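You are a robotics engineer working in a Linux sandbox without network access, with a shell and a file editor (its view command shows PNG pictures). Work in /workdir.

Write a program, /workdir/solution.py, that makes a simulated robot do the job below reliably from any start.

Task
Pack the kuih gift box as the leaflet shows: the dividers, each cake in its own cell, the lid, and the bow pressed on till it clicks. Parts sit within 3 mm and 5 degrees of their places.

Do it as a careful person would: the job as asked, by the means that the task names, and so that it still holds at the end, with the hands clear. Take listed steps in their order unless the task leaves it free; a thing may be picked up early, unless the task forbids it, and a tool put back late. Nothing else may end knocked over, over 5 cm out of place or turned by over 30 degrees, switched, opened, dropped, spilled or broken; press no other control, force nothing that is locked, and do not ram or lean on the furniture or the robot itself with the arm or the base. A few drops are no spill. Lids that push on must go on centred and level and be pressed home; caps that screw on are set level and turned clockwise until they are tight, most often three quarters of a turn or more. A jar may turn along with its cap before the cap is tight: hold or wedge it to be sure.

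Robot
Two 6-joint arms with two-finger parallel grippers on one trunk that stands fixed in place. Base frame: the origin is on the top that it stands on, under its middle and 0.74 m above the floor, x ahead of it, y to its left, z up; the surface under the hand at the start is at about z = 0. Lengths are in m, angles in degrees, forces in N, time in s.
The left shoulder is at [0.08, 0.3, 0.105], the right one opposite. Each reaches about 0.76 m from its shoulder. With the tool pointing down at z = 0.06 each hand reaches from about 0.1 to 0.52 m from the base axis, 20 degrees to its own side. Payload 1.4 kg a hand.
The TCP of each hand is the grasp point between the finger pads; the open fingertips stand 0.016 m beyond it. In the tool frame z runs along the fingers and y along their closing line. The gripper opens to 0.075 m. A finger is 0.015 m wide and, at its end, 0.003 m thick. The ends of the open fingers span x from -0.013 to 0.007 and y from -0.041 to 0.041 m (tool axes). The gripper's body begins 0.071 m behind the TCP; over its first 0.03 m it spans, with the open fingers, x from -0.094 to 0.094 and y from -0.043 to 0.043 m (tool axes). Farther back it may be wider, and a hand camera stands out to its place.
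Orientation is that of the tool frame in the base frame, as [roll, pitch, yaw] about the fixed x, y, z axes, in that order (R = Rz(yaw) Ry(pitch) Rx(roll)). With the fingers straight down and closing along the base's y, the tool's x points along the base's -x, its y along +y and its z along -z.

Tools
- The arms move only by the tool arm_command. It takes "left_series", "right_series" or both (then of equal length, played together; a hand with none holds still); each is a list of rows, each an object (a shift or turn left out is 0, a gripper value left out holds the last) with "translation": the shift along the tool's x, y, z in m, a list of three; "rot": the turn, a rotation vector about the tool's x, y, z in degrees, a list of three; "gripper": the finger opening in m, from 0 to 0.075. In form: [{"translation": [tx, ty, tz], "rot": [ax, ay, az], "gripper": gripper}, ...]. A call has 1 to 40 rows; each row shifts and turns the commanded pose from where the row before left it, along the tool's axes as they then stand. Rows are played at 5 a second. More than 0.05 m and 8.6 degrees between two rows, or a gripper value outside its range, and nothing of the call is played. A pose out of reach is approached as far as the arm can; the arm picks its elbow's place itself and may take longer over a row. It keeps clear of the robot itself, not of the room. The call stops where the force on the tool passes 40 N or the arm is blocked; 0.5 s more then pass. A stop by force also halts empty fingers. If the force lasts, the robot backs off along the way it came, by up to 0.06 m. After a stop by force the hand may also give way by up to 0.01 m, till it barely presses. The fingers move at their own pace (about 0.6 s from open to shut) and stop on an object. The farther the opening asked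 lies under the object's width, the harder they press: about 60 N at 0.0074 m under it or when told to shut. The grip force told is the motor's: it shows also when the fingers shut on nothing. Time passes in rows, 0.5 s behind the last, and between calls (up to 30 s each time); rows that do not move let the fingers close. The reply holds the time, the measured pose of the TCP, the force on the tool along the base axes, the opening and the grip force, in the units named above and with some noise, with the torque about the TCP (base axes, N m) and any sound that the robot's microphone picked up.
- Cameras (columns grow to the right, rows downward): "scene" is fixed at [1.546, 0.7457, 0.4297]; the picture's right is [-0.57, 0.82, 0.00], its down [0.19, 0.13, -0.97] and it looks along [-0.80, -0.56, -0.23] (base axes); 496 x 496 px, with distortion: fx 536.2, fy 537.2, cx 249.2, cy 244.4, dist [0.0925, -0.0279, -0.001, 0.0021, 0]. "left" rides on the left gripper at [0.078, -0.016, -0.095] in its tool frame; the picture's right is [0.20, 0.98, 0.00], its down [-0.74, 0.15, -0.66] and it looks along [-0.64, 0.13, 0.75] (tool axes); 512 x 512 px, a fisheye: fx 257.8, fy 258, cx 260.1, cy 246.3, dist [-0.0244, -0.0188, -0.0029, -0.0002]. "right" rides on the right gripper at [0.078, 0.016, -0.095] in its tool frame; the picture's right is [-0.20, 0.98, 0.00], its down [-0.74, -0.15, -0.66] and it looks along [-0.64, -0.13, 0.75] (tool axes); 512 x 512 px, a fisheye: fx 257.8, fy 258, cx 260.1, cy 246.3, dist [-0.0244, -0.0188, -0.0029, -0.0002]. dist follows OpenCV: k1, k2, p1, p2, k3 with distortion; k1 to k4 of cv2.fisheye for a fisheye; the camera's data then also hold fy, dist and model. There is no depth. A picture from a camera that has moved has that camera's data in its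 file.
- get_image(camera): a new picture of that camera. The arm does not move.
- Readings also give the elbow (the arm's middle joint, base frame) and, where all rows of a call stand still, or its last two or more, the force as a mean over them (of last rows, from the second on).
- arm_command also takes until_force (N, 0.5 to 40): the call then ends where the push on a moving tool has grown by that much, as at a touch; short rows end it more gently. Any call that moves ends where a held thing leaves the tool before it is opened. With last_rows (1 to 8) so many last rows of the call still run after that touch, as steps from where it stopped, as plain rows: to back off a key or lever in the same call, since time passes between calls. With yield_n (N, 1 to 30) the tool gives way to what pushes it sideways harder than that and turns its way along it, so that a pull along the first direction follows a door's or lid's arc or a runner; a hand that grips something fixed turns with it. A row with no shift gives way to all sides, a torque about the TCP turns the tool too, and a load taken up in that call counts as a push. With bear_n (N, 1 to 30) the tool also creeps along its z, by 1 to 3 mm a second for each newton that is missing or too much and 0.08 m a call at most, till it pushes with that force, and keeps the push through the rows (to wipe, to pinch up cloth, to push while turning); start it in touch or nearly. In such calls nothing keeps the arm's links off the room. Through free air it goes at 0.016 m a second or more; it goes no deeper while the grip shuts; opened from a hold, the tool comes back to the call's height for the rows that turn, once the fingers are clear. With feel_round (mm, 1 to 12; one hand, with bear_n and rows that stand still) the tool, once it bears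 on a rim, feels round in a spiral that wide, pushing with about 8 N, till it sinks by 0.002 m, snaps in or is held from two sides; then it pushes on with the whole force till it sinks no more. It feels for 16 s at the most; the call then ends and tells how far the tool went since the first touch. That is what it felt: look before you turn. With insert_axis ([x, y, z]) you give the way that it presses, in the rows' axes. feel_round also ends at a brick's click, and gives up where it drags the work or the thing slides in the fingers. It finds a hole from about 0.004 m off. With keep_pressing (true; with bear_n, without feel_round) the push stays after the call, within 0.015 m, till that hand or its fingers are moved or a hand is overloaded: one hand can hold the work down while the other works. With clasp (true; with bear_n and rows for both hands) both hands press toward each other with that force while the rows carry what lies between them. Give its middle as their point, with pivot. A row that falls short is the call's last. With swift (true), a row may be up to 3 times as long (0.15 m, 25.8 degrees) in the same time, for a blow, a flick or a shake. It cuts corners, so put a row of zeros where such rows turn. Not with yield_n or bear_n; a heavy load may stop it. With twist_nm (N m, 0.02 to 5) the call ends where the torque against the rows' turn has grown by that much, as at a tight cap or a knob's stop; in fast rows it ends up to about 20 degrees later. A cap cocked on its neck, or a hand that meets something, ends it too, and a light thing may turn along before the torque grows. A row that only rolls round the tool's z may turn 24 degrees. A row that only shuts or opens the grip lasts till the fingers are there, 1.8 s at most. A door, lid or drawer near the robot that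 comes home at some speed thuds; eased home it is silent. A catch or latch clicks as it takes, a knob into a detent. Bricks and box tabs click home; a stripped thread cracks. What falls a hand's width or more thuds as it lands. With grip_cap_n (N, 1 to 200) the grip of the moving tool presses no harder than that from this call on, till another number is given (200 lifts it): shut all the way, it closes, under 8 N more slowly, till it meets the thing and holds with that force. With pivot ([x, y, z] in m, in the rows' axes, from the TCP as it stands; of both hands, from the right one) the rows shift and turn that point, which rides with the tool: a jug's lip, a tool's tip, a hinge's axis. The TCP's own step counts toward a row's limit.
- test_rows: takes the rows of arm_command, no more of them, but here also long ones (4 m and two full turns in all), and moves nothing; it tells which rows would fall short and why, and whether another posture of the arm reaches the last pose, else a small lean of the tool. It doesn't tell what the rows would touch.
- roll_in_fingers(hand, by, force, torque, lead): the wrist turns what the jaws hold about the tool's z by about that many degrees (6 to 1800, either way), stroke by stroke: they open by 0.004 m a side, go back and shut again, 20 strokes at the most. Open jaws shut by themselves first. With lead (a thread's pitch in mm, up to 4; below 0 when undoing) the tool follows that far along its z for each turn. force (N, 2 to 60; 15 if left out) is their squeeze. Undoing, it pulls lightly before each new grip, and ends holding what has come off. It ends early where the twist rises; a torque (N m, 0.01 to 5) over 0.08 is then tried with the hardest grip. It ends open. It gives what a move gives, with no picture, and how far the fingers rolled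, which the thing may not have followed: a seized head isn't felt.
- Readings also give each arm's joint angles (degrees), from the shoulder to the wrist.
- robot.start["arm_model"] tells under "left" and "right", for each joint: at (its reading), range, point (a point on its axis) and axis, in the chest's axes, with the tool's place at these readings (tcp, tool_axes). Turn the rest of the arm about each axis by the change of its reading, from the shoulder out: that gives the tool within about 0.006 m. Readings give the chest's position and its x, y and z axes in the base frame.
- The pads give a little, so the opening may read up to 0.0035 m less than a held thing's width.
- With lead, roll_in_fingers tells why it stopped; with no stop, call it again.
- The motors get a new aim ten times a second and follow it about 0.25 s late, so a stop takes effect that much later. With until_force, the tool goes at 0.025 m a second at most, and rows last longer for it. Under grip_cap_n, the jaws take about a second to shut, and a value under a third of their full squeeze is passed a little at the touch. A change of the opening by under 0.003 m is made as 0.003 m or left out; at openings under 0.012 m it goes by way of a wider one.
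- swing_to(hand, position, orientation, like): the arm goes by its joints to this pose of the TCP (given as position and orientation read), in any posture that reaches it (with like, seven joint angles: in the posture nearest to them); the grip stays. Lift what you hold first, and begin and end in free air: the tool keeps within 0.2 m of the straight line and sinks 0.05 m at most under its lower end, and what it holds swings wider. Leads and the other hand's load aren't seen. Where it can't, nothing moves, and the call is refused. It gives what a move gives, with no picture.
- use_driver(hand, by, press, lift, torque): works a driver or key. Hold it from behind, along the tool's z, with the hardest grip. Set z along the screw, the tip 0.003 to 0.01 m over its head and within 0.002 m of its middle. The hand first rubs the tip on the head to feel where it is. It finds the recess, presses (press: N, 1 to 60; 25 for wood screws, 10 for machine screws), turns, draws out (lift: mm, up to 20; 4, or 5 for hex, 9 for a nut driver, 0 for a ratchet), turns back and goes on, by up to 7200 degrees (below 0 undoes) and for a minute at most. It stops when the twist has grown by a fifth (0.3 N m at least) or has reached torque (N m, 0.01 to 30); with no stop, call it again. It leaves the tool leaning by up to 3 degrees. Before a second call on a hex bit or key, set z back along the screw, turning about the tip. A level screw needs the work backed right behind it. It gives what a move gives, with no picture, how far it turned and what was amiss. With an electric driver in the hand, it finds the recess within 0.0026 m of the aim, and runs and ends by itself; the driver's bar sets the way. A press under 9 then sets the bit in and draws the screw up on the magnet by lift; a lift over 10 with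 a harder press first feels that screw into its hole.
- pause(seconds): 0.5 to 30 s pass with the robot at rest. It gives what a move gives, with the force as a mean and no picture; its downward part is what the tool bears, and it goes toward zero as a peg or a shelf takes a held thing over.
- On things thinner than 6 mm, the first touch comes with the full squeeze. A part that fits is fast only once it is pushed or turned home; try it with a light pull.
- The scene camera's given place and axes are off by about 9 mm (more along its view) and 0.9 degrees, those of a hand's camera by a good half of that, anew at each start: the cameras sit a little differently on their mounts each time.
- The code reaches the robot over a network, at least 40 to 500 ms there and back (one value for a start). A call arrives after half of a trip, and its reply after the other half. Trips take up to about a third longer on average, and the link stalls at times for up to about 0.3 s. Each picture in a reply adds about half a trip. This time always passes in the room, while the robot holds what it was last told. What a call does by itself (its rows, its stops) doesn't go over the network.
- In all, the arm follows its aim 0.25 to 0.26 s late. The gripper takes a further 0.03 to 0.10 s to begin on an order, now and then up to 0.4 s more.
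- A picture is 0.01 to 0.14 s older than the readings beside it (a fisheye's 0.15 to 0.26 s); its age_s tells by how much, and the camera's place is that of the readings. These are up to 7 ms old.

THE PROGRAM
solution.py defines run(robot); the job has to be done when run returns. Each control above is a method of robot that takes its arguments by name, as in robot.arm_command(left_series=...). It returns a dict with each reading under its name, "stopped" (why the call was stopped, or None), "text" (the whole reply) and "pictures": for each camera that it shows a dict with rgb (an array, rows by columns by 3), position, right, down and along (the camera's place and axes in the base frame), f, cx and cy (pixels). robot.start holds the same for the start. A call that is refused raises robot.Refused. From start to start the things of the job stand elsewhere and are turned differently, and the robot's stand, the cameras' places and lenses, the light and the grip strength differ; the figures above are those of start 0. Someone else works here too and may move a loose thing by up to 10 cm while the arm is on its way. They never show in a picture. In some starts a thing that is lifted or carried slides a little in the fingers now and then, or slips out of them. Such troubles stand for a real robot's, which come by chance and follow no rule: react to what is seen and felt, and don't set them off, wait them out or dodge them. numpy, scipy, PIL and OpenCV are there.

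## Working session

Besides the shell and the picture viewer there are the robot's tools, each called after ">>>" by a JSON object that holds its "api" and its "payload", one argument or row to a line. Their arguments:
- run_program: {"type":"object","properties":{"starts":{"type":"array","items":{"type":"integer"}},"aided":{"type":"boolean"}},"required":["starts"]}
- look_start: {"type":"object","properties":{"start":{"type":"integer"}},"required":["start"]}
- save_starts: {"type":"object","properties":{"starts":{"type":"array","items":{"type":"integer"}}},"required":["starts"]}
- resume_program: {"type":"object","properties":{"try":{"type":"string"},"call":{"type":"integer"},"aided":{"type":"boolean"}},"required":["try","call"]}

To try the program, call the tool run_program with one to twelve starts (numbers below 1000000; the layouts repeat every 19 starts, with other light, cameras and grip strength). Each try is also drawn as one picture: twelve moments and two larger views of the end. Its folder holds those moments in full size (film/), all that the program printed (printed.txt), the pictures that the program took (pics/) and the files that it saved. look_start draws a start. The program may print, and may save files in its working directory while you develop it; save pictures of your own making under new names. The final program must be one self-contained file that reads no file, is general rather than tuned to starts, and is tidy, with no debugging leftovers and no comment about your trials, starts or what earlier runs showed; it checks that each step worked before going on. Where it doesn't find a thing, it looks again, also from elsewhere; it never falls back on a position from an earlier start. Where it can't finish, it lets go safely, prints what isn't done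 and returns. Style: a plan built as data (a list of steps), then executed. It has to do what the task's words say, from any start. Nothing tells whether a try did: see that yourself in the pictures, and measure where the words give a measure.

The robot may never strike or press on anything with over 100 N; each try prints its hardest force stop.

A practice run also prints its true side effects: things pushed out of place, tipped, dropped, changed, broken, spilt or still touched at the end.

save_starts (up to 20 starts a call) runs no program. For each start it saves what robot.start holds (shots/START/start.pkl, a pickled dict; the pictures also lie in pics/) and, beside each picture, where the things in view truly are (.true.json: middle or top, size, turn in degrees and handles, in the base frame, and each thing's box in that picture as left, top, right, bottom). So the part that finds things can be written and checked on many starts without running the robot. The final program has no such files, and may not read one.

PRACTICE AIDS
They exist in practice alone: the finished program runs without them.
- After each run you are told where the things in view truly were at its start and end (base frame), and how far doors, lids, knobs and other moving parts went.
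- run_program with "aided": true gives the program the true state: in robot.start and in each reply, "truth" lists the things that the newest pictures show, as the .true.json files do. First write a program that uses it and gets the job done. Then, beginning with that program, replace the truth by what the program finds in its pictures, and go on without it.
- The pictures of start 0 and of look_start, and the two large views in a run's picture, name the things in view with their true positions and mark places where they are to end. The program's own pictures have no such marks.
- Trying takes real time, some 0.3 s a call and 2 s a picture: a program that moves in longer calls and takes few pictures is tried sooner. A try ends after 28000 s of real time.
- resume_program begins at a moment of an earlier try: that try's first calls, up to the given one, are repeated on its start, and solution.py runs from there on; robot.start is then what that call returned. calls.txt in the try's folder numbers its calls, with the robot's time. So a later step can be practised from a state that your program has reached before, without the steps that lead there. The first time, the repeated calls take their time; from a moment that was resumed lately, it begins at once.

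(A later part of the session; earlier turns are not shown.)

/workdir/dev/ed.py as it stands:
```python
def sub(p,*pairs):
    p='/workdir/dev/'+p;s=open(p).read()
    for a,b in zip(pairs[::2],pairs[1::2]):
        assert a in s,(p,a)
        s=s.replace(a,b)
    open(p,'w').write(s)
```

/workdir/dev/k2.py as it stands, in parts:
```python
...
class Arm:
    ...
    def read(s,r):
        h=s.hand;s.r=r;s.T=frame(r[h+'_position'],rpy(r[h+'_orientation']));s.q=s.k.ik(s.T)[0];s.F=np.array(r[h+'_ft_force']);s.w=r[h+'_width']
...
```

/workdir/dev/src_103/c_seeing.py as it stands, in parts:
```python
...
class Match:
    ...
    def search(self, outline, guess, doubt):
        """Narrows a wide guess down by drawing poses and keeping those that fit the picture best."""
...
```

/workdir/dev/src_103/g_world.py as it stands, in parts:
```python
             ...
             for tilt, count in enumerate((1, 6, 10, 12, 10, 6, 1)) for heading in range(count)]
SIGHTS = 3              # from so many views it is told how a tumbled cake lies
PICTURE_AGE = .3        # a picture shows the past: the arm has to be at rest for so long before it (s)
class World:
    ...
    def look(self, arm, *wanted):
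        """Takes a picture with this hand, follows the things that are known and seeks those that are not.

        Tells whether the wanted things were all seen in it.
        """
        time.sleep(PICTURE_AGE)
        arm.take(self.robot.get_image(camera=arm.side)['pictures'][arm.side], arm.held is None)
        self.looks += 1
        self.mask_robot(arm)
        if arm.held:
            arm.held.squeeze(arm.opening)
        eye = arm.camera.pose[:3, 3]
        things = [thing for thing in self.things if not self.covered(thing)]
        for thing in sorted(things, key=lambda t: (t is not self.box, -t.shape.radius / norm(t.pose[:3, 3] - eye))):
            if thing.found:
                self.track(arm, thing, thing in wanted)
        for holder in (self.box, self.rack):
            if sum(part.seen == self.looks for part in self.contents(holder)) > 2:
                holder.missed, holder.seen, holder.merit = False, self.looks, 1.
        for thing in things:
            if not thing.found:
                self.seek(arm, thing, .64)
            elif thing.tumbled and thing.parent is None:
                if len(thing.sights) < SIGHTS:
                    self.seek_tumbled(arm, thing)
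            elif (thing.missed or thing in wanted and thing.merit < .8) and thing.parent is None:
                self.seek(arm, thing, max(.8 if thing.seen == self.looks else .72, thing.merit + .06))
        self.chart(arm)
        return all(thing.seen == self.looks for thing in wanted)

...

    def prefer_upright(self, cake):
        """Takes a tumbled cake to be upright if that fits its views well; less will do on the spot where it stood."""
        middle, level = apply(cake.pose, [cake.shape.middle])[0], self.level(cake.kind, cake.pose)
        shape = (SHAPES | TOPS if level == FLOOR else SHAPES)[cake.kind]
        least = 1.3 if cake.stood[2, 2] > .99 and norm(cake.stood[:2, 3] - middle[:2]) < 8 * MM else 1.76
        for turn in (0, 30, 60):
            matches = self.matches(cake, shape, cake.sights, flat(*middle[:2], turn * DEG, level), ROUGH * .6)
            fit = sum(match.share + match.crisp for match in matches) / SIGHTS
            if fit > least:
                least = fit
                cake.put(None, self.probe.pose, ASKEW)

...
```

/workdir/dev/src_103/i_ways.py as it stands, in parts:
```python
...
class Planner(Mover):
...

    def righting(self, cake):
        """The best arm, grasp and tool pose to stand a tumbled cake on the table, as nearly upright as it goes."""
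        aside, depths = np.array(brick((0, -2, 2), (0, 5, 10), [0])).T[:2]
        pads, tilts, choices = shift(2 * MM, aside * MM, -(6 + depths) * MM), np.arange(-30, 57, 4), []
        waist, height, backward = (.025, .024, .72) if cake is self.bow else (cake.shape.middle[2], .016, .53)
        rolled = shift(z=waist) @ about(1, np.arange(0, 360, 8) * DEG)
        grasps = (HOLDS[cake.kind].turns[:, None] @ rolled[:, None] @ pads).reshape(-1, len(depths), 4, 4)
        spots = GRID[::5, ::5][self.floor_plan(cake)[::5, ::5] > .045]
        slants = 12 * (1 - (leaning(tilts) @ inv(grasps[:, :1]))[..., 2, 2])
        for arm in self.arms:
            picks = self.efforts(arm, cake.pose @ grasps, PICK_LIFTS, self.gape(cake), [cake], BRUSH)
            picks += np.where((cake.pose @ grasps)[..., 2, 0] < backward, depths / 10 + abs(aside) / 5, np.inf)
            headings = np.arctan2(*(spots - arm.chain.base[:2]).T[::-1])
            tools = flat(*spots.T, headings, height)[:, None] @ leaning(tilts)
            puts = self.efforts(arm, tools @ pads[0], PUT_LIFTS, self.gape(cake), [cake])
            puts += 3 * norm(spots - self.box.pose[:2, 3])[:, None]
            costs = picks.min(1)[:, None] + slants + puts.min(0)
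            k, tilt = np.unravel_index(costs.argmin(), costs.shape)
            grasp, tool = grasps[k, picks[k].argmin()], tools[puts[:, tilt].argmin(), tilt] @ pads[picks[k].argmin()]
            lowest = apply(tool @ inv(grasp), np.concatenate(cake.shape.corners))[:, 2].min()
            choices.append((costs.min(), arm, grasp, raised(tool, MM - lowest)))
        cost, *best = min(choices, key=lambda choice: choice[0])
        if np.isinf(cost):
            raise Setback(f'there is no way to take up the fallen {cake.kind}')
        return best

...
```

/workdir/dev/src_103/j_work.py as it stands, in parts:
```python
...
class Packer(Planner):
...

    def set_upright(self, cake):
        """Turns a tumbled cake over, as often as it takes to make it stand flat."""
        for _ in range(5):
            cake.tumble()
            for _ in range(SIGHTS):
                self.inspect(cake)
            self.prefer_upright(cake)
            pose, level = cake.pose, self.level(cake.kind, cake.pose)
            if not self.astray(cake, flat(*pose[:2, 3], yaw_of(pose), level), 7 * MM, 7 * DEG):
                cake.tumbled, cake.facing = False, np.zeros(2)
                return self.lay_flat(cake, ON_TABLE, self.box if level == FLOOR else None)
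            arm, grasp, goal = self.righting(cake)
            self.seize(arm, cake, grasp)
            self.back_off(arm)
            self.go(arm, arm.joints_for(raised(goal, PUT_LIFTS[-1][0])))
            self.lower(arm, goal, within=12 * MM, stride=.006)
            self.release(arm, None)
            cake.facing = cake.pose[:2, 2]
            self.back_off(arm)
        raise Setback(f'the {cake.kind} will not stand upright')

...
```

```bash
cd /workdir/dev; cat src/b_things.py; cat xf.py; cat harness.py
```

```text
# Colours as they look where the table has the first of them.
COLOUR = dict(table=(185, 150, 140), far=(170, 168, 152), hand=(55, 52, 50), card=(50, 47, 44), floor=(58, 55, 52),
              rib=(140, 122, 75), wood=(100, 70, 36), lemon=(165, 122, 38), white=(175, 168, 152),
              gold=(175, 130, 45), steel=(130, 122, 115), leaf=(58, 98, 35), pink=(205, 100, 135),
              yellow=(160, 115, 30), blue=(78, 98, 158), green=(74, 135, 48), red=(160, 40, 28),
              rice=(125, 122, 102), shade=(60, 55, 45), ribbon=(32, 100, 55), paper=(205, 203, 190), print=(95, 92, 82),
              crust=(165, 115, 32), crumb=(165, 128, 32))
STUFF = list(COLOUR)

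PITCH = 61 * MM            # from cell to cell of the box
FLOOR = 6 * MM             # top of the box's floor
RIM = 38 * MM
LENGTH = 179 * MM          # of a divider
HEIGHT = 22 * MM
LID_SEAT = 26 * MM         # the lid's lower edge when it is on
LID_TOP = 16 * MM
STUD_FOOT = 17.6 * MM      # where the bow rests, over the lid's lower edge


def box_shape():
    wall = [(x, side * y, z) for side in (1, -1) for z in (3, 37.5) for x, y in ((90, 90), (92.6, 91), (91.8, 91.8))]
    ribs = [('rib', [(x, slot + side * y, z) for x in (85.2, 90)
                     for y, z in ((2.1, 6), (5, 6), (2.1, 24.8), (4.4, 29.8), (5, 29.8))])
            for slot in (-30.5, 30.5) for side in (1, -1)]
    return Shape([('floor', brick((-90, 90), (-90, 90), (0, 6)), False)] + fourfold([('card', wall)] + ribs))


def divider_shape(stuff):
    return Shape([(stuff, [(side * x, y, z) for side in (1, -1) for y in (-1.5, 1.5)
                           for x, z in ((87, 0), (89.5, 2.3), (89.5, 20.5), (88, 22))])])


SLOTS = [(tint + ' divider', shift(0, y * MM, 6 * MM))
         for tint, y in (('yellow', -48), ('yellow', -16), ('white', 16), ('white', 48))]


def rack_shape():
    blocks = [('wood', brick((x - 10, x + 10), (y - 6.8, y + 6.8), (6, 13)), False)
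              for x in (-62, 62) for y in (-48, -16, 16, 48)]
    return Shape([('wood', brick((-75.5, 75.5), (-59.5, 59.5), (0, 6)))] + blocks)


def cake_shape(*layers):
    return Shape([(stuff, slab(16, 2.1, zs)) for stuff, zs in layers])


def on_leaflet(u, v, out=0):
    """The point u mm from the leaflet's left edge and v mm up from its foot; x points out of its face."""
    return out - .485 * v, u - 214, .875 * v


STEP_PICTURES = [[(u + 102.5 * (k % 4), v - 88 * (k // 4)) for u, v in ((46, 249), (98, 237), (77, 191), (24, 207))]
                 for k in range(7)]
PICTURES = STEP_PICTURES + [[(90, 87), (158, 72), (133, 12), (66, 32)], [(283, 12), (352, 12), (352, 81), (283, 81)]]


def leaflet_shape():
    board = [on_leaflet(*corner) for corner in brick((0, 428), (0, 303), (-3, 0))]
    return Shape([('paper', board)] + [('print', [on_leaflet(u, v, out) for u, v in picture for out in (0, .3)])
                                       for picture in PICTURES])


# A finger from its tip back: tool z, x of its back edge, and y of its inner and outer faces (mm).
FINGER = [(14, -1, .2, 2.7), (8, -10, .2, 3.8), (0, -17, .2, 5.3), (-9, -25.6, .8, 6.7), (-16, -31.7, 1.2, 8.7),
          (-28, -43, 2, 13.8), (-40, -52, 2.5, 18.7), (-49, -58, 2.5, 22.5), (-72, -75, 2.5, 24)]
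FRONT = 7                  # tool x of the fingers' front faces (mm)


@functools.lru_cache(64)
def hand_shape(opening):
    """The gripper at an opening given in mm."""
    fingers = [('hand', [(x, side * (opening / 2 + y), z) for z, back, inner, outer in FINGER[i:i + 2]
                         for x, y in ((FRONT, 0), (FRONT, outer), (back, inner), (back, inner + 1))], i < 7)
               for side in (1, -1) for i in range(len(FINGER) - 1)]
    return Shape(fingers + [('hand', brick((-90, 8), (-70, 70), (-112, -64)), False),
                            ('hand', brick((-70, -7), (-32, 32), (-220, -112)), False)])


@functools.lru_cache(64)
def hand_balls(opening, camera_y):
    """Balls (x, y, z, radius) that fill the gripper and its camera at an opening given in mm."""
    table, balls = np.array(FINGER, float)[::-1], []
    for z in (13, 8, 2, -5, -13, -23, -36, -52):
        back, outer = (np.interp(z, table[:, 0], table[:, column]) for column in (1, 3))
        for x, r in ((FRONT - outer / 2, outer / 2), ((FRONT + back) / 2, outer / 3), (back + 2, 2)):
            balls += [(x, side * (opening / 2 + r), z, r) for side in (1, -1)]
    balls += [(x, y, -88, 24) for x in (-68, -44, -20) for y in (-35, 0, 35)]
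    balls += [(-44, 0, -125, 36), (-44, 0, -166, 42), (-80, 0, -166, 32)]
    balls += [(78, camera_y, -95, 16), (88, camera_y, -107, 16)]
    balls += [(52, camera_y, -112, 11), (26, camera_y / 2, -122, 11), (4, 0, -128, 14)]
    return np.array(balls) * MM


SHAPES = {
    'box': box_shape(),
    'yellow divider': divider_shape('lemon'),
    'white divider': divider_shape('white'),
    'rack': rack_shape(),
    'leaflet': leaflet_shape(),
    'tray': Shape([('leaf', brick((-102, 102), (-102, 102), (0, 3.3)))] + fourfold(
        [('steel', [(x, side * (x - 2), z) for side in (1, -1)
                    for x, z in ((102, 0), (102, 4), (109, 11), (112, 10))])])),
    'pink cake': cake_shape(('pink', (0, 28))),
    'yellow cake': cake_shape(('yellow', (0, 28))),
    'blue cake': cake_shape(('blue', (0, 10)), ('rice', (10, 16)), ('blue', (16, 28))),
    'green cake': cake_shape(('rice', (0, 15.3)), ('green', (15.3, 28))),
    'red cake': Shape([('red', lathe([(15.9, 0), (17.5, 8), (16.7, 15), (13.4, 21), (5, 26)]))]),
    'lid': Shape(fourfold([('gold', [(x, side * x, z) for x in (87.6, 91.6) for side in (1, -1) for z in (16, 16.3)])])
                 + [('gold', lathe([(14.2, 16), (14.2, 17.6)])),
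                    ('gold', lathe([(7.8, 17.6), (7.8, 31.3), (6.8, 32.3)]))]),
    'bow': Shape([('ribbon', lathe([(12.3, 0), (12.3, 17.2)])),
                  ('ribbon', lathe([(18, 17.2), (22.7, 22), (22.6, 27), (17, 32), (8, 36.8)]))]),
    'tin': Shape([('red', lathe([(94, 0), (97, 60), (97, 77), (92, 81)], 24)),
                  ('white', lathe([(75, 81), (75, 81.3)], 24))]),
}

# The turn after which a thing looks the same again, where that is not a quarter turn.
PERIODS = {'yellow divider': 180, 'white divider': 180, 'rack': 180, 'leaflet': 360, 'red cake': 15, 'bow': 15,
           'tin': 15}

# In its cell a cake's sides are in the shade, and its top is what shows.
TOPS = {tint + ' cake': Shape([(tint, slab(16, 2.1, (27.5, 28))), ('shade', slab(16, 2.1, (0, 27.5)), False)])
        for tint in ('pink', 'yellow', 'blue', 'green')}

# The things that may fall over, with what tells how they lie.
TUMBLED = {
    **{kind: SHAPES[kind] for kind in ('blue cake', 'green cake', 'bow')},
    'pink cake': cake_shape(*[('rice' if k % 2 else 'pink', (k * 28 / 9, (k + 1) * 28 / 9)) for k in range(9)]),
    'yellow cake': cake_shape(('crumb', (0, 27.5)), ('crust', (27.5, 28))),
    'red cake': Shape(SHAPES['red cake'].solids + [('leaf', lathe([(17, -.3), (17, 1)]))]),
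}

# What an arm has to keep clear of, where that is more than the eye makes out.
BULKS = {
    'lid': Shape([('gold', brick((-97, 97), (-97, 97), (0, 16))), ('gold', lathe([(8, 16), (8, 32)], 8))]),
    'leaflet': Shape([('paper', [on_leaflet(u, v, 2) for u in (-4, 432) for v in (0, 307)]
                       + brick([-195], (-216, 216), [0])),
                      ('far', brick((-400, -245), (-1500, 1500), (0, 1500)))]),
    'red cake': Shape([('red', lathe([(17.5, 0), (17.5, 26)], 8))]),
    'bow': Shape([('ribbon', lathe([(12.3, 0), (22.7, 20), (22.7, 30), (8, 37)], 8))]),
}
BULKS = SHAPES | BULKS
TRUNK = Shape([('hand', np.add(lathe([(50, 0), (50, 120)], 8), (30, 20, 0))),
               ('hand', np.add(lathe([(50, 120), (60, 900)], 8), (30, 20, 0)))]
              + [('hand', brick((0, 120), (y - 60, y + 60), (0, 90))) for y in (-300, 300)])


def square(half, z, count=4):
    """Points spread along the sides of a square."""
    side = [(half, y, z) for y in np.linspace(-half, half, 2 * count + 1)[1::2]]
    return np.concatenate([apply(about(2, k * np.pi / 2), side) for k in range(4)])


def ring(radius, z, count=12):
    return lathe([(radius, z)], count)


def cake_look(tint):
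    return 0, [(tint, True, ring(7, 22, 6)), (tint, False, ring(36, 14))]


def divider_look(tint):
    along = np.linspace(-70, 70, 8)
    return 180, [(tint, True, [(0, 0, 14)]), (tint, True, brick(along, [0], [14])),
                 (tint, False, brick(along, (-25, 25), [14])), (tint, False, brick((-115, 115), [0], [14]))]


def laden_box_look(load):
    tops = [(kind.split()[0], True, ring(7, 26, 6) + pose[:3, 3] / MM) for kind, pose in load if 'cake' in kind]
    return 360 if tops else 90, [('table', False, ring(80, 20)), ('dark', True, square(85, 30, 3)),
                                 ('dark', False, square(125, 10)), *tops]


# How each kind is first spotted: the turn after which it repeats (0: no turn is tried), and rows of
# (tint, whether these points have it, points in mm). The first row holds for any turn.
LOOKS = {
    'box': (0, [('dark', True, ring(75, 25)), ('dark', False, ring(145, 19, 24))]),
    'tray': (90, [('green', True, ring(40, 4) + ring(90, 4)), ('green', True, square(90, 4, 6)),
                  ('green', False, square(125, 8, 6))]),
    'full rack': (360, [('yellow', True, ring(30, 10)),
                        ('yellow', True, brick((-50, -25, 0, 25, 50), (-48, -16), [20])),
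                        ('pale', True, brick((-70, -35, 0, 35, 70), (16, 48), [22])),
                        ('table', True, brick((-115, 115), (-48, 0, 48), [10]) + brick((-50, 0, 50), (-90, 90), [8]))]),
    'rack': (360, [('yellow', True, ring(30, 6)), ('yellow', True, brick((-65, -25, 25, 65), (-50, 50), [6])),
                   ('table', True, brick((-105, 105), (-48, 0, 48), [0]) + brick((-50, 0, 50), (-88, 88), [0]))]),
    'lid': (90, [('yellow', True, ring(3, 24, 4)), ('gilt', True, square(91, 16, 8)), ('gilt', False, square(55, 16))]),
    'leaflet': (360, [('paper', True, [(-5, 0, 25)]), ('table', True, [(25, y, 0) for y in range(-200, 201, 50)]),
                      ('paper', False, [on_leaflet(*np.mean(picture, 0)) for picture in PICTURES]),
                      ('paper', True, [on_leaflet(*np.mean(picture, 0) + (du, 0)) for picture in PICTURES
                                       for du in (-50, 50)])]),
    'bow': (0, [('ribbon', True, ring(10, 25, 6)), ('ribbon', False, ring(42, 20))]),
    'tin': (0, [('red', True, ring(86, 81, 24)), ('pale', True, ring(63, 81)), ('red', False, ring(160, 50, 24))]),
    'green cake': (0, [('green', True, ring(7, 28, 6)), ('pale', True, brick([17], (-8, 0, 8), (5, 9, 13))),
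                       ('bright', True, ring(7, 28, 6))]),
    **{tint + ' cake': cake_look(tint) for tint in ('pink', 'yellow', 'blue', 'red')},
    'yellow divider': divider_look('yellow'),
    'white divider': divider_look('pale'),
}
# The tint of each stuff, and the share of its pixels that usually shows it.
TINT_OF = dict(card=('dark', .7), lemon=('yellow', .9), white=('pale', .55), gold=('gilt', .55), leaf=('green', .7),
               pink=('pink', .55), yellow=('yellow', .95), blue=('blue', .9), green=('green', .9), rice=('pale', .7),
               red=('red', .85), ribbon=('ribbon', .8), paper=('pale', .95), wood=('yellow', .9),
               crust=('crust', .8), crumb=('crumb', .8))


def tints_of(shape):
    return {tint for stuff, (tint, _) in TINT_OF.items() if STUFF.index(stuff) in shape.stuff}
import sys;sys.path.insert(0,'/workdir/dev')
from harness import *
def job(W):
    try:steps(W,range(len(PLAN)));print('ALL DONE')
    except Setback as e:print('GAVE UP',e);ck(W,'fail')
    W.let_go()
def run(robot):main(robot,job)
"""dev: runs a function on a Packer with logging, drawn pictures, checkpoints and a recording."""
import sys,os,time,traceback,pickle,copy;sys.path.insert(0,'/workdir/dev')
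import sol,dbg,cv2,numpy as np
from sol import *
from rec import Recorder,Replay
np.set_printoptions(precision=1,suppress=True,linewidth=200)
U=spread(1,1,1,1,1,1)
AGE=sol.PICTURE_AGE;sol.PICTURE_AGE=0
PARTS=DIVIDERS+CAKES+[LID,BOW]
LOG=[];CFG=dict(out='.',draw=True,base=0)
def log(*a):LOG.append(' '.join(str(x) for x in a))
def say(*a):log(*a);print(*a)
def calls(R):return CFG['base']+(len(R.log) if isinstance(R,Recorder) else R.n)
def patch(cls,name):
    def deco(f):
        old=getattr(cls,name);old=getattr(old,'orig',old)
        def new(s,*a,**k):return f(old,s,*a,**k)
        new.orig=old;setattr(cls,name,new)
    return deco
@patch(World,'look')
def _(f,W,arm,*wanted):
    r=f(W,arm,*wanted)
    log('look',W.looks,arm.side,dbg.tracks(W,wanted) if wanted else '','MISSED '+','.join(dbg.short(t) for t in W.things if t.missed) if any(t.missed for t in W.things) else '', 'inhand %s'%(untwist(arm.held.local)/U) if arm.held else '')
    if CFG.get('poses'):LOG[-1]+=' | '+' '.join('%s %s t%.0f y%.0f m%.2f'%(dbg.short(t),(t.pose@shift(z=.014))[:3,3]*1e3,np.arccos(min(t.pose[2,2],1))/DEG,yaw_of(t.pose)/DEG,t.merit) for t in (wanted or [])[:1])
    elif any(t.tumbled for t in wanted):LOG[-1]+=' | '+' '.join('%s t%.0f y%.0f m%.2f'%((t.pose@shift(z=.014))[:3,3]*1e3,np.arccos(min(t.pose[2,2],1))/DEG,yaw_of(t.pose)/DEG,t.merit) for t in wanted[:1])
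    if CFG['draw']:cv2.imwrite(f"{CFG['out']}/L{W.looks:03d}.jpg",dbg.draw(W,arm,sol),[1,88])
    return r
@patch(World,'forget')
def _(f,W):
    if W.looks:say('RESURVEY',[round(np.mean(a.merits or [0]),2) for a in W.arms],*[a.flange.errors[3:6]/DEG for a in W.arms])
    f(W)
@patch(World,'judge')
def _(f,W,arm,node,*a):
    m=f(W,arm,node,*a);node.latest=dbg.Brief(m);return m
@patch(Arm,'send')
def _(f,a,poses,grip=None,**kw):
    try:r=f(a,poses,grip,**kw);return r
    except Exception as e:r=repr(e);raise
    finally:
        if 'r' in locals():
            e=a.told(a.reply)
            ex=[x for x in a.reply['text'].split('\n') if not x.startswith(('left','right','time','chest'))]
            log(' ',calls(a.robot),'t%.0f'%a.reply['time'],a.side[0],len(poses),'p',a.pose[:3,3]*1e3,'lag',(poses[-1]-e)[:3,3]*1e3,'F',a.force,'w%.1f g%.1f'%(a.opening*1e3,a.reply[a.side+'_grip_force']),r or '',' '.join(ex)[:200])
@patch(Arm,'follow')
def _(f,a,path,stride,**kw):
    r=f(a,path,stride,**kw);g=a.chain.tool(np.array(path[-1]));e=a.chain.tool(a.q)
    LOG[-1]+=' miss %s %.1f'%((e-g)[:3,3]*1e3,sol.apart(e,g)[1]/DEG);return r
@patch(Setback,'__init__')
def _(f,e,*a):
    f(e,*a);log('SETBACK',a[0])
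class P(pickle.Pickler):
    def persistent_id(s,o):
        if isinstance(o,(Recorder,Replay)):return 'robot'
        if isinstance(o,(View,Match)):return 'none'
        if isinstance(o,Shape):return 'none'
        if isinstance(o,Part):return PARTS.index(o) if o in PARTS else None
        if isinstance(o,dict) and 'pictures' in o:return 'reply'
def ck(W,name):
    log('CK',name,calls(W.robot))
    with open(f"{CFG['out']}/ck_{name}.pkl",'wb') as f:P(f).dump((calls(W.robot),W))
def load(path,R):
    class Un(pickle.Unpickler):
        def persistent_load(s,i):return PARTS[i] if isinstance(i,int) else dict(robot=R,none=None,reply=R.start)[i]
    CFG['base'],W=Un(open(path,'rb')).load()
    for t in W.things:t.shape,t.bulk,t.family=(TOPS if t.parent is W.box and t.kind in TOPS else SHAPES)[t.kind],BULKS[t.kind],t.kind.split()[-1]
    W.setbacks=0;W.drift=np.zeros(2)
    if isinstance(W.belief.members,list):W.belief.members=dict.fromkeys(W.belief.members)
    for a in W.arms:a.merits=getattr(a,'merits',[])
    for t in W.things:t.home=getattr(t,'home',None);t.taken_at=getattr(t,'taken_at',t.home);t.seen=t.seen or -2;t.taken_from=getattr(t,'taken_from',None);t.tumbled=getattr(t,'tumbled',False);t.shape=TUMBLED[t.kind] if t.tumbled else t.shape
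    for t in W.things:t.sights={};t.stood=getattr(t,'stood',np.eye(4));t.facing=getattr(t,'facing',np.zeros(2));t.period=PERIODS.get(t.kind,90)*DEG
    for a in W.arms:a.shunned=getattr(a,'shunned',[])
    return W
def main(robot,job,out='.',resume=None):
    CFG.update(out=out,base=0);LOG.clear();sol.PICTURE_AGE=0 if isinstance(robot,Replay) else AGE
    R=robot if isinstance(robot,Replay) else Recorder(robot);W=load('/workdir/runs/'+resume,R) if resume else Packer(R);t0=time.time()
    try:job(W)
    except Replay.End as e:print('replay ends at',e)
    except Exception:
        print(traceback.format_exc()[-(60 if 'too many' in traceback.format_exc()[-40:] else 500):])
    if R is not robot and 'truth' in robot.start and len(W.packed)>9:
        import score
        try:say(score.score(robot.get_image(camera='scene')['truth']))
        except Exception as e:print('no score',repr(e))
    print('real %.0fs cpu %.0fs looks %d calls %d'%(time.time()-t0,time.process_time(),W.looks,calls(R)))
    open(out+'/log.txt','w').write('\n'.join(LOG)+'\n')
    if R is not robot:R.save();ck(W,'end')
    return W
def err(W,way):return untwist(inv(W.box.pose@way.place)@way.thing.pose)/U
@patch(Packer,'way')
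def _(f,W,step,things=None):
    w=f(W,step,things)
    if things is None:log('WAY',step.kind,w and '%s %.1f tilt %.0f at %s'%(w.arm.side,w.cost,np.arccos(-w.grasp[2,2])/DEG,w.grasp[:3,3]*1e3))
    return w
@patch(Packer,'sits')
def _(f,W,step,*a):
    t=W.packed.get(step)
    if t is None or t.parent is not W.box:return f(W,step,*a)
    last=[t.pose];put=t.put
    t.put=lambda *x:(last.append(t.pose),put(*x))
    try:r=f(W,step,*a)
    finally:del t.put
    T=inv(W.seat(t,step.place))@(last[-1] if len(last)>1 else t.pose)
    log('SITS',step.kind,r,T[:3,3]*1e3,'%.1f %.1f'%(np.arccos(min(T[2,2],1))/DEG,wrap(yaw_of(T),np.pi/2)/DEG));return r
@patch(Packer,'stand')
def _(f,W,steps,*a):
    t=time.process_time();r=f(W,steps,*a)
    log('STAND',len(steps),r and '%s %s %.0f -> %s %.0f rel %.0f'%(r[0].arm.side,r[0].path[0,:2,3]*1e3,yaw_of(r[0].path[0])/DEG,r[0].path[-1,:2,3]*1e3,yaw_of(r[0].path[-1])/DEG,r[1]/DEG),'%.0fs'%(time.process_time()-t));return r
def told(h):return h and '%s %s turn %.0f tilt %.0f at %s by %s'%(dbg.short(h.thing),h.arm.side,yaw_of(inv(h.path[0])@h.path[-1])/DEG,np.arccos(-h.poses[0,2,2])/DEG,h.grasp[:2,3]*1e3,(h.path[-1]-h.path[0])[:2,3]*1e3)
@patch(Packer,'lid_haul')
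def _(f,W,*but):
    h=f(W,*but);log('HAUL',len(but),'lack %.0f'%(1e3*W.lid_lack(W.lid.pose)),told(h));return h
@patch(Packer,'tugs')
def _(f,W,*but):
    hs=f(W,*but);log('TUGS',len(but),np.array([1e3*W.too_far(d.pose) for d in W.contents(W.rack)]),' | '.join(told(h) for h in hs));return hs
def steps(W,ks):
    for k in ks:ck(W,k);log('STEP',PLAN[k].title);W.persist(PLAN[k].job,*PLAN[k].details)
```

```bash
cd /workdir/dev; cat > p_.py <<'EOF'
import re
def rename(path,names):
    s=open(path).read()
    for n in names:
        m=re.search(r'    def %s\(self.*?(?=\n    def |\n    @|\Z)'%n,s,re.S)
        body=m.group(0)
        # leave string literals that name kinds alone
        new=re.sub(r"(?<!pink )(?<!red )(?<!green )\bcake\b",'thing',body)
        s=s.replace(body,new)
    open(path,'w').write(s)
rename('src/g_world.py',['tumbles','rests','matches','weigh','prefer_upright','seek_tumbled'])
rename('src/i_ways.py',['righting'])
rename('src/j_work.py',['set_upright'])
from ed import sub
sub('src/g_world.py','how a tumbled cake lies','how a tumbled thing lies')
EOF
python3 p_.py; python3 build.py xbd.py; awk 'length>120{print FILENAME": "FNR": "length}' src/*.py; diff -r src src_103 | grep '^<' | head -70
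```

```text
< SIGHTS = 3              # from so many views it is told how a tumbled thing lies
<     def tumbles(self, arm, thing, spot):
<         """Guesses at how a thing lies that shows at a spot, as (pose, doubt, odds): on a face, or propped up anyhow."""
<         level, half = self.level(thing.kind, spot), SHAPES[thing.kind].high * [1, 1, .5]
<         attitudes = [pose for pose in ATTITUDES if pose[2, 2] > -.1 or thing.kind != 'pink cake']    # alike upside down
<         for turn in np.concatenate([pose @ about(2, np.arange(0, thing.period - DEG, 30 * DEG)) for pose in attitudes]):
<     def rests(self, thing, pose):
<         """Whether a thing can be at rest at a pose: with something to lean on, on a face, or rolled onto its dome."""
<         ball = np.array([(*apply(pose, [thing.shape.middle])[0, :2], self.level(thing.kind, pose) + .03, .026)])
<         leans = any(other.bulk.gap(other.pose, ball) < 0 for other in self.found(thing))
<         if thing.kind == 'bow':
<         if thing.kind == 'red cake':
<     def matches(self, thing, shape, eyes, guess, doubt):
<         """Fits the probe, from a guess at a thing, to one view after the other; gives up if the first does not fit."""
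<             match = self.judge(eye, self.probe, shape, self.found(thing), SNUG)
<     def weigh(self, thing, eyes, guess, doubt, odds):
<         """How much of these views a guess at a tumbled thing explains, and the pose that it ends at."""
<                     for match in self.matches(thing, thing.shape, eyes, guess, doubt))
<         odds += .07 * pose[2, 2] + .5 * min(pose[:2, 2] @ thing.facing, 0)
<         return worth and worth * odds * self.rests(thing, pose), pose
<     def prefer_upright(self, thing):
<         """Takes a tumbled thing to be upright if that fits its views well; less will do on the spot where it stood."""
<         middle, level = apply(thing.pose, [thing.shape.middle])[0], self.level(thing.kind, thing.pose)
<         shape = (SHAPES | TOPS if level == FLOOR else SHAPES)[thing.kind]
<         least = 1.3 if thing.stood[2, 2] > .99 and norm(thing.stood[:2, 3] - middle[:2]) < 8 * MM else 1.76
<             matches = self.matches(thing, shape, thing.sights, flat(*middle[:2], turn * DEG, level), ROUGH * .6)
<                 thing.put(None, self.probe.pose, ASKEW)
<     def seek_tumbled(self, arm, thing):
<         """Looks for a thing in any attitude, and takes the fit that explains the most in all views of it."""
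<         places, guesses = places[norm(places - arm.pose[:2, 3]) < .25], [(thing.pose, ASKEW, 1)]
<         for tint in {'green cake': ('green', 'pale'), 'bow': ['ribbon']}.get(thing.kind, thing.kind.split()[:1]):
<             free = self.unexplained(arm, thing, [other for other in self.found(thing) if tint in tints_of(other.shape)])
<             for level in (0, LID_SEAT + LID_TOP)[:1 + (thing is self.bow)]:
<                     if abs(self.level(thing.kind, spot) - level) < .01:
<                         guesses += self.tumbles(arm, thing, spot)
<             worth, pose = self.weigh(thing, [eye], *guess)
<             thing.sights[eye] = [guess for _, guess in sorted(fits.values(), key=lambda fit: -fit[0])[:10]]
<             fits = [self.weigh(thing, [first, *(other for other in thing.sights if other is not first)], *guess)
<                     for first in thing.sights for guess in thing.sights[first]]
<             thing.put(None, max(fits, key=lambda fit: fit[0])[1], ASKEW)
<             self.track(arm, thing, False)
<     def righting(self, thing):
<         """The best arm, grasp and tool pose to stand a tumbled thing on the table, as nearly upright as it goes."""
<         waist, height, backward = (.025, .024, .72) if thing is self.bow else (thing.shape.middle[2], .016, .53)
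<         grasps = (HOLDS[thing.kind].turns[:, None] @ rolled[:, None] @ pads).reshape(-1, len(depths), 4, 4)
<         spots = GRID[::5, ::5][self.floor_plan(thing)[::5, ::5] > .045]
<             picks = self.efforts(arm, thing.pose @ grasps, PICK_LIFTS, self.gape(thing), [thing], BRUSH)
<             picks += np.where((thing.pose @ grasps)[..., 2, 0] < backward, depths / 10 + abs(aside) / 5, np.inf)
<             puts = self.efforts(arm, tools @ pads[0], PUT_LIFTS, self.gape(thing), [thing])
<             lowest = apply(tool @ inv(grasp), np.concatenate(thing.shape.corners))[:, 2].min()
<             raise Setback(f'there is no way to take up the fallen {thing.kind}')
<     def set_upright(self, thing):
<         """Turns a tumbled thing over, as often as it takes to make it stand flat."""
<             thing.tumble()
<                 self.inspect(thing)
<             self.prefer_upright(thing)
<             pose, level = thing.pose, self.level(thing.kind, thing.pose)
<             if not self.astray(thing, flat(*pose[:2, 3], yaw_of(pose), level), 7 * MM, 7 * DEG):
<                 thing.tumbled, thing.facing = False, np.zeros(2)
<                 return self.lay_flat(thing, ON_TABLE, self.box if level == FLOOR else None)
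<             arm, grasp, goal = self.righting(thing)
<             self.seize(arm, thing, grasp)
<             thing.facing = thing.pose[:2, 2]
<         raise Setback(f'the {thing.kind} will not stand upright')
```

```bash
cd /workdir/dev; head -3 ../solution.py
```

```text
import sys;sys.path.insert(0,'/workdir/dev')
from harness import *
rng=np.random.default_rng();ARMED=[0]
```

>>> {"api": "run_program", "payload": {
  "starts": [161,172,178,179],
  "aided": true
}}

```text
start 161: the program ran to its end; ended at 2312 s after 968 calls; force stops 2, the hardest at 40 N; side effects: kuih bow on the floor; picture: runs/103_start161/film.png
truly, at the start (base frame, m): gift box middle [0.559, 0.216, 0.019], turned 70.0 degrees; yellow divider middle [0.794, 0.191, 0.017], turned -176.0 degrees; yellow divider middle [0.796, 0.16, 0.017], turned -176.0 degrees; white divider middle [0.798, 0.128, 0.017], turned -176.0 degrees; white divider middle [0.8, 0.096, 0.017], turned -176.0 degrees; yellow tapioca cake middle [0.256, 0.047, 0.018], turned 158.0 degrees; pink layer cake middle [0.338, 0.09, 0.018], turned 165.0 degrees; blue rice cake middle [0.193, 0.066, 0.018], turned 161.0 degrees; green rice cake middle [0.319, 0.027, 0.018], turned 168.0 degrees; red bean cake middle [0.212, 0.129, 0.017], turned 164.0 degrees; green rice cake middle [0.3, -0.036, 0.018], turned 160.0 degrees; blue rice cake middle [0.173, 0.003, 0.018], turned 167.0 degrees; pink layer cake middle [0.275, 0.11, 0.018], turned 163.0 degrees; yellow tapioca cake middle [0.236, -0.016, 0.018], turned 159.0 degrees; clear lid middle [0.558, -0.036, 0.016], turned -88.0 degrees; ribbon bow middle [0.369, -0.192, 0.018], turned 148.0 degrees
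truly, at the end (base frame, m): gift box middle [0.559, 0.216, 0.019], turned 70.0 degrees; yellow divider middle [0.794, 0.191, 0.017], turned -176.0 degrees; yellow divider middle [0.796, 0.16, 0.017], turned -176.0 degrees; white divider middle [0.798, 0.128, 0.017], turned -176.0 degrees; white divider middle [0.8, 0.096, 0.017], turned -176.0 degrees; yellow tapioca cake middle [0.256, 0.047, 0.018], turned 158.0 degrees; pink layer cake middle [0.338, 0.09, 0.018], turned 165.0 degrees; blue rice cake middle [0.193, 0.066, 0.018], turned 161.0 degrees; green rice cake middle [0.319, 0.027, 0.018], turned 168.0 degrees; red bean cake middle [0.212, 0.129, 0.017], turned 164.0 degrees; green rice cake middle [0.3, -0.036, 0.018], turned 160.0 degrees; blue rice cake middle [0.173, 0.003, 0.018], turned 167.0 degrees; pink layer cake middle [0.275, 0.11, 0.018], turned 163.0 degrees; yellow tapioca cake middle [0.236, -0.016, 0.018], turned 159.0 degrees; clear lid middle [0.559, 0.214, 0.042], turned -109.0 degrees; gift box leaflet middle [0.494, -0.349, 0.133], turned 179.0 degrees
DROP [0.486, -0.062, 0.018] tilt 0 z [0.0, 0.036]
Setback: forced drop
OK [0.559, 0.214, 0.108] tilt 0 z [0.09, 0.126]
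DROP [0.501, 0.027, 0.018] tilt 180 z [0.0, 0.036]
Setback: forced drop
RIGHT tilt 180 left pick 40 put 50 -> 90 true [0.501, 0.027, 0.018] tilt 180 z [0.0, 0.036]
RIGHT tilt 90 left pick 2 put 50 -> 42 true [0.426, 0.301, 0.022] tilt 90 z [-0.006, 0.05]
Setback: the hand was stopped
RIGHT tilt 90 left pick 2 put 50 -> 42 true [0.427, 0.301, 0.022] tilt 90 z [-0.006, 0.05]
RIGHT tilt 65 left pick 6 put 50 -> 18 true [0.428, 0.303, 0.019] tilt 65 z [-0.014, 0.052]
OK [0.557, 0.217, 0.109] tilt 1 z [0.091, 0.128]
DROP [0.674, 0.481, -0.721] tilt 65 z [-0.754, -0.688]
Setback: forced drop
Setback: the bow is nowhere to be seen
RIGHT tilt 90 right pick 20 put 50 -> 26 true ?
Setback: the bow is not seen
RIGHT tilt 90 right pick 21 put 50 -> 26 true ?
Setback: the bow is not seen
Setback: the arm was stopped on its way
Setback: the bow is nowhere to be seen
RIGHT tilt 90 right pick 21 put 50 -> 26 true ?
Setback: the bow is not seen
Setback: the arm was stopped on its way
RIGHT tilt 90 right pick 33 put 50 -> 26 true ?
Setback: the bow is not seen
RIGHT tilt 90 right pick 20 put 50 -> 26 true ?
Setback: the bow is not seen
Setback: the bow is nowhere to be seen
Setback: the bow is nowhere to be seen
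GAVE UP too many setbacks
real 2805s cpu 594s looks 368 calls 968

start 172: the program ran to its end; ended at 1245 s after 422 calls; force stops 2, the hardest at 43 N; side effects: kuih bow broken; picture: runs/103_start172/film.png
truly, at the start (base frame, m): gift box middle [0.291, 0.213, 0.019], turned -133.0 degrees; yellow divider middle [0.416, 0.408, 0.017], turned -132.0 degrees; yellow divider middle [0.44, 0.386, 0.017], turned -132.0 degrees; white divider middle [0.464, 0.365, 0.017], turned -132.0 degrees; white divider middle [0.488, 0.344, 0.017], turned -132.0 degrees; yellow tapioca cake middle [0.199, -0.057, 0.018], turned -138.0 degrees; pink layer cake middle [0.196, 0.036, 0.018], turned -131.0 degrees; blue rice cake middle [0.154, -0.105, 0.018], turned -135.0 degrees; green rice cake middle [0.244, -0.009, 0.018], turned -128.0 degrees; red bean cake middle [0.106, -0.06, 0.017], turned -132.0 degrees; green rice cake middle [0.292, -0.054, 0.018], turned -136.0 degrees; blue rice cake middle [0.201, -0.15, 0.018], turned -129.0 degrees; pink layer cake middle [0.151, -0.012, 0.018], turned -133.0 degrees; yellow tapioca cake middle [0.247, -0.102, 0.018], turned -137.0 degrees; clear lid middle [0.626, 0.262, 0.016], turned -121.0 degrees; ribbon bow middle [0.404, 0.067, 0.018], turned -86.0 degrees
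truly, at the end (base frame, m): gift box middle [0.291, 0.213, 0.019], turned -132.0 degrees; yellow divider middle [0.419, 0.411, 0.017], turned -131.0 degrees; yellow divider middle [0.439, 0.386, 0.017], turned -131.0 degrees; white divider middle [0.464, 0.365, 0.017], turned -131.0 degrees; white divider middle [0.488, 0.344, 0.017], turned -131.0 degrees; yellow tapioca cake middle [0.199, -0.057, 0.018], turned -138.0 degrees; pink layer cake middle [0.196, 0.036, 0.018], turned -131.0 degrees; blue rice cake middle [0.154, -0.105, 0.018], turned -135.0 degrees; green rice cake middle [0.244, -0.009, 0.018], turned -128.0 degrees; red bean cake middle [0.106, -0.06, 0.017], turned -132.0 degrees; green rice cake middle [0.292, -0.054, 0.018], turned -136.0 degrees; blue rice cake middle [0.201, -0.15, 0.018], turned -129.0 degrees; pink layer cake middle [0.151, -0.012, 0.018], turned -133.0 degrees; yellow tapioca cake middle [0.247, -0.102, 0.018], turned -137.0 degrees; clear lid middle [0.29, 0.212, 0.042], turned -132.0 degrees; ribbon bow middle [0.356, 0.312, 0.018], turned -21.0 degrees
Setback: the box is not seen
Setback: the hand was stopped
RIGHT tilt 57 left pick 49 put 10 -> 2 true ?
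Setback: the bow is not seen
RIGHT tilt 177 right pick 42 put 50 -> 90 true ?
Setback: the bow is not seen
RIGHT tilt 180 right pick 40 put 50 -> 90 true ?
RIGHT tilt 94 left pick 29 put 50 -> 18 true [0.423, 0.115, 0.021] tilt 90 z [-0.012, 0.053]
Setback: the hand was stopped
RIGHT tilt 120 right pick 40 put 50 -> 42 true [0.388, 0.087, 0.02] tilt 142 z [-0.012, 0.051]
Setback: the bow is not seen
RIGHT tilt 147 right pick 42 put 50 -> 58 true [0.388, 0.087, 0.02] tilt 142 z [-0.012, 0.051]
RIGHT tilt 144 right pick 47 put 50 -> 50 true [0.444, 0.155, 0.02] tilt 143 z [-0.012, 0.051]
Setback: the way is out of reach
RIGHT tilt 142 left pick 39 put 50 -> 58 true [0.444, 0.155, 0.02] tilt 143 z [-0.012, 0.051]
RIGHT tilt 72 left pick 12 put 50 -> 10 true [0.326, 0.413, 0.018] tilt 66 z [-0.019, 0.055]
Setback: the bow is not where it was
RIGHT tilt 61 left pick 10 put 50 -> 2 true [0.326, 0.413, 0.018] tilt 66 z [-0.019, 0.055]
Setback: the bow is not seen
Setback: the bow is gone from its place
DROP [0.356, 0.312, 0.018] tilt 180 z [0.0, 0.036]
Setback: forced drop
RIGHT tilt 179 left pick 33 put 50 -> 98 true [0.356, 0.312, 0.018] tilt 180 z [0.0, 0.036]
Setback: the hand met something
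RIGHT tilt 178 left pick 32 put 50 -> 98 true [0.356, 0.312, 0.018] tilt 180 z [0.0, 0.036]
Setback: the hand met something
GAVE UP too many setbacks
real 1820s cpu 443s looks 122 calls 422

start 178: the program ran to its end; ended at 1696 s after 568 calls; force stops 0; side effects: kuih bow broken; picture: runs/103_start178/film.png
truly, at the start (base frame, m): gift box middle [0.341, 0.253, 0.019], turned -55.0 degrees; yellow divider middle [0.498, 0.481, 0.017], turned -157.0 degrees; yellow divider middle [0.51, 0.451, 0.017], turned -157.0 degrees; white divider middle [0.523, 0.422, 0.017], turned -157.0 degrees; white divider middle [0.535, 0.392, 0.017], turned -157.0 degrees; yellow tapioca cake middle [0.248, -0.094, 0.018], turned -162.0 degrees; pink layer cake middle [0.283, -0.008, 0.018], turned -155.0 degrees; blue rice cake middle [0.188, -0.12, 0.018], turned -159.0 degrees; green rice cake middle [0.309, -0.068, 0.018], turned -152.0 degrees; red bean cake middle [0.162, -0.06, 0.017], turned -156.0 degrees; green rice cake middle [0.335, -0.129, 0.018], turned -160.0 degrees; blue rice cake middle [0.214, -0.181, 0.018], turned -153.0 degrees; pink layer cake middle [0.222, -0.034, 0.018], turned -157.0 degrees; yellow tapioca cake middle [0.274, -0.155, 0.018], turned -161.0 degrees; clear lid middle [0.756, 0.37, 0.016], turned 139.0 degrees; ribbon bow middle [0.538, 0.072, 0.018], turned -31.0 degrees
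truly, at the end (base frame, m): gift box middle [0.341, 0.253, 0.019], turned -55.0 degrees; yellow divider middle [0.498, 0.481, 0.017], turned -157.0 degrees; yellow divider middle [0.51, 0.451, 0.017], turned -157.0 degrees; white divider middle [0.523, 0.422, 0.017], turned -157.0 degrees; white divider middle [0.536, 0.392, 0.017], turned -157.0 degrees; pink layer cake middle [0.283, -0.008, 0.018], turned -155.0 degrees; blue rice cake middle [0.188, -0.12, 0.018], turned -159.0 degrees; green rice cake middle [0.309, -0.068, 0.018], turned -152.0 degrees; red bean cake middle [0.162, -0.06, 0.017], turned -156.0 degrees; green rice cake middle [0.335, -0.129, 0.018], turned -160.0 degrees; pink layer cake middle [0.222, -0.034, 0.018], turned -157.0 degrees; clear lid middle [0.342, 0.252, 0.042], turned 125.0 degrees; ribbon bow middle [0.213, 0.183, 0.018], turned 136.0 degrees
RESURVEY [np.float64(0.78), np.float64(0.82)] [-3.8 -0.4 -1.5] [ 2.3 -2.2 -1.8]
DROP [0.473, 0.166, 0.018] tilt 0 z [0.0, 0.036]
Setback: forced drop
OK [0.344, 0.252, 0.11] tilt 0 z [0.092, 0.128]
DROP ?
Setback: forced drop
RIGHT tilt 180 left pick 40 put 50 -> 90 true ?
RIGHT tilt 91 right pick 41 put 50 -> 2 true [0.359, 0.06, 0.022] tilt 90 z [-0.006, 0.05]
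Setback: the hand met something
RIGHT tilt 90 right pick 40 put 50 -> 2 true [0.359, 0.06, 0.022] tilt 90 z [-0.006, 0.05]
Setback: the hand met something
RIGHT tilt 89 right pick 40 put 50 -> 2 true [0.359, 0.06, 0.022] tilt 90 z [-0.006, 0.05]
OK [0.34, 0.253, 0.111] tilt 0 z [0.093, 0.129]
DROP [0.193, 0.221, 0.019] tilt 64 z [-0.014, 0.052]
Setback: forced drop
RIGHT tilt 63 left pick 27 put 34 -> 2 true [0.193, 0.221, 0.019] tilt 64 z [-0.014, 0.052]
OK [0.343, 0.255, 0.109] tilt 1 z [0.091, 0.128]
Setback: the grip on the bow is amiss
Setback: the bow is gone from its place
Setback: the bow is not seen
Setback: the bow is gone from its place
Setback: the grip on the bow is amiss
Setback: the bow is gone from its place
DROP [0.523, 0.307, 0.02] tilt 143 z [-0.014, 0.054]
Setback: forced drop
RIGHT tilt 133 left pick 29 put 50 -> 58 true [0.523, 0.307, 0.02] tilt 143 z [-0.014, 0.054]
RIGHT tilt 69 right pick 22 put 50 -> 2 true [0.351, 0.066, 0.018] tilt 68 z [-0.015, 0.05]
Setback: the bow is not where it was
OK [0.336, 0.254, 0.115] tilt 2 z [0.096, 0.134]
real 2130s cpu 443s looks 162 calls 568

start 179: the program ran to its end; ended at 1967 s after 679 calls; force stops 0; side effects: none; picture: runs/103_start179/film.png
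truly, at the start (base frame, m): gift box middle [0.319, 0.327, 0.019], turned -128.0 degrees; yellow divider middle [0.487, 0.551, 0.017], turned -147.0 degrees; yellow divider middle [0.504, 0.525, 0.017], turned -147.0 degrees; white divider middle [0.522, 0.498, 0.017], turned -147.0 degrees; white divider middle [0.539, 0.471, 0.017], turned -147.0 degrees; yellow tapioca cake middle [0.238, 0.041, 0.018], turned -146.0 degrees; pink layer cake middle [0.249, 0.134, 0.018], turned -139.0 degrees; blue rice cake middle [0.187, 0.0, 0.018], turned -143.0 degrees; green rice cake middle [0.29, 0.083, 0.018], turned -136.0 degrees; red bean cake middle [0.146, 0.052, 0.017], turned -140.0 degrees; green rice cake middle [0.331, 0.031, 0.018], turned -144.0 degrees; blue rice cake middle [0.228, -0.051, 0.018], turned -137.0 degrees; pink layer cake middle [0.197, 0.093, 0.018], turned -141.0 degrees; yellow tapioca cake middle [0.28, -0.01, 0.018], turned -145.0 degrees; clear lid middle [0.577, 0.257, 0.016], turned -51.0 degrees; ribbon bow middle [0.404, 0.173, 0.018], turned -172.0 degrees
truly, at the end (base frame, m): gift box middle [0.319, 0.328, 0.019], turned -128.0 degrees; yellow divider middle [0.487, 0.551, 0.017], turned -147.0 degrees; yellow divider middle [0.504, 0.525, 0.017], turned -147.0 degrees; white divider middle [0.522, 0.498, 0.017], turned -147.0 degrees; white divider middle [0.539, 0.471, 0.017], turned -147.0 degrees; yellow tapioca cake middle [0.248, 0.045, 0.018], turned -143.0 degrees; pink layer cake middle [0.254, 0.139, 0.018], turned -136.0 degrees; blue rice cake middle [0.199, 0.002, 0.018], turned -140.0 degrees; green rice cake middle [0.298, 0.089, 0.018], turned -133.0 degrees; red bean cake middle [0.155, 0.051, 0.017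], turned -137.0 degrees; green rice cake middle [0.341, 0.039, 0.018], turned -142.0 degrees; blue rice cake middle [0.242, -0.048, 0.018], turned -135.0 degrees; pink layer cake middle [0.205, 0.095, 0.018], turned -138.0 degrees; yellow tapioca cake middle [0.292, -0.004, 0.018], turned -142.0 degrees; clear lid middle [0.321, 0.328, 0.042], turned -38.0 degrees; ribbon bow middle [0.316, 0.559, 0.018], turned -82.0 degrees
tilt 64 left pick 30 put 26 -> 10 true [0.425, 0.248, 0.019] tilt 66 z [-0.018, 0.056]
Setback: the hand was stopped
RIGHT tilt 65 left pick 30 put 26 -> 10 true [0.424, 0.248, 0.019] tilt 66 z [-0.018, 0.056]
Setback: the hand was stopped
RIGHT tilt 63 left pick 27 put 26 -> 10 true [0.425, 0.246, 0.019] tilt 66 z [-0.018, 0.056]
Setback: the bow is not seen
Setback: the bow is gone from its place
OK [0.318, 0.327, 0.111] tilt 0 z [0.093, 0.129]
DROP [0.263, 0.377, 0.059] tilt 0 z [0.041, 0.077]
Setback: forced drop
Setback: the hand was stopped
OK [0.318, 0.328, 0.11] tilt 0 z [0.092, 0.128]
Setback: the grip on the bow is amiss
DROP [0.277, 0.368, 0.059] tilt 0 z [0.041, 0.077]
Setback: forced drop
Setback: the grip on the bow is amiss
Setback: the bow is gone from its place
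Setback: the bow is not seen
Setback: the bow is gone from its place
OK [0.318, 0.327, 0.11] tilt 0 z [0.092, 0.128]
Setback: the hand was stopped
DROP [0.232, 0.32, 0.059] tilt 180 z [0.041, 0.077]
Setback: forced drop
RIGHT tilt 177 left pick 45 put 50 -> 82 true [0.232, 0.32, 0.059] tilt 180 z [0.041, 0.077]
RIGHT tilt 90 left pick 7 put 50 -> 34 true [0.268, 0.523, 0.021] tilt 90 z [-0.007, 0.049]
RIGHT tilt 179 left pick 40 put 50 -> 90 true [0.316, 0.559, 0.018] tilt 180 z [0.0, 0.036]
Setback: the hand met something
RIGHT tilt 180 left pick 40 put 50 -> 90 true [0.316, 0.559, 0.018] tilt 180 z [0.0, 0.036]
Setback: the hand met something
RIGHT tilt 178 left pick 39 put 50 -> 90 true [0.316, 0.559, 0.018] tilt 180 z [0.0, 0.036]
Setback: the hand met something
RIGHT tilt 179 left pick 39 put 50 -> 90 true [0.316, 0.559, 0.018] tilt 180 z [0.0, 0.036]
Setback: the hand met something
RIGHT tilt 180 left pick 40 put 50 -> 90 true [0.316, 0.559, 0.018] tilt 180 z [0.0, 0.036]
Setback: the hand met something
RIGHT tilt 179 left pick 39 put 50 -> 90 true [0.316, 0.559, 0.018] tilt 180 z [0.0, 0.036]
Setback: the hand met something
RIGHT tilt 180 left pick 40 put 50 -> 90 true [0.316, 0.559, 0.018] tilt 180 z [0.0, 0.036]
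Setback: the hand met something
RIGHT tilt 180 left pick 40 put 50 -> 90 true [0.316, 0.559, 0.018] tilt 180 z [0.0, 0.036]
Setback: the hand met something
RIGHT tilt 180 left pick 40 put 50 -> 90 true [0.316, 0.559, 0.018] tilt 180 z [0.0, 0.036]
Setback: the hand met something
RIGHT tilt 180 left pick 40 put 50 -> 90 true [0.316, 0.559, 0.018] tilt 180 z [0.0, 0.036]
Setback: the hand met something
GAVE UP too many setbacks
real 2627s cpu 655s looks 185 calls 679
```

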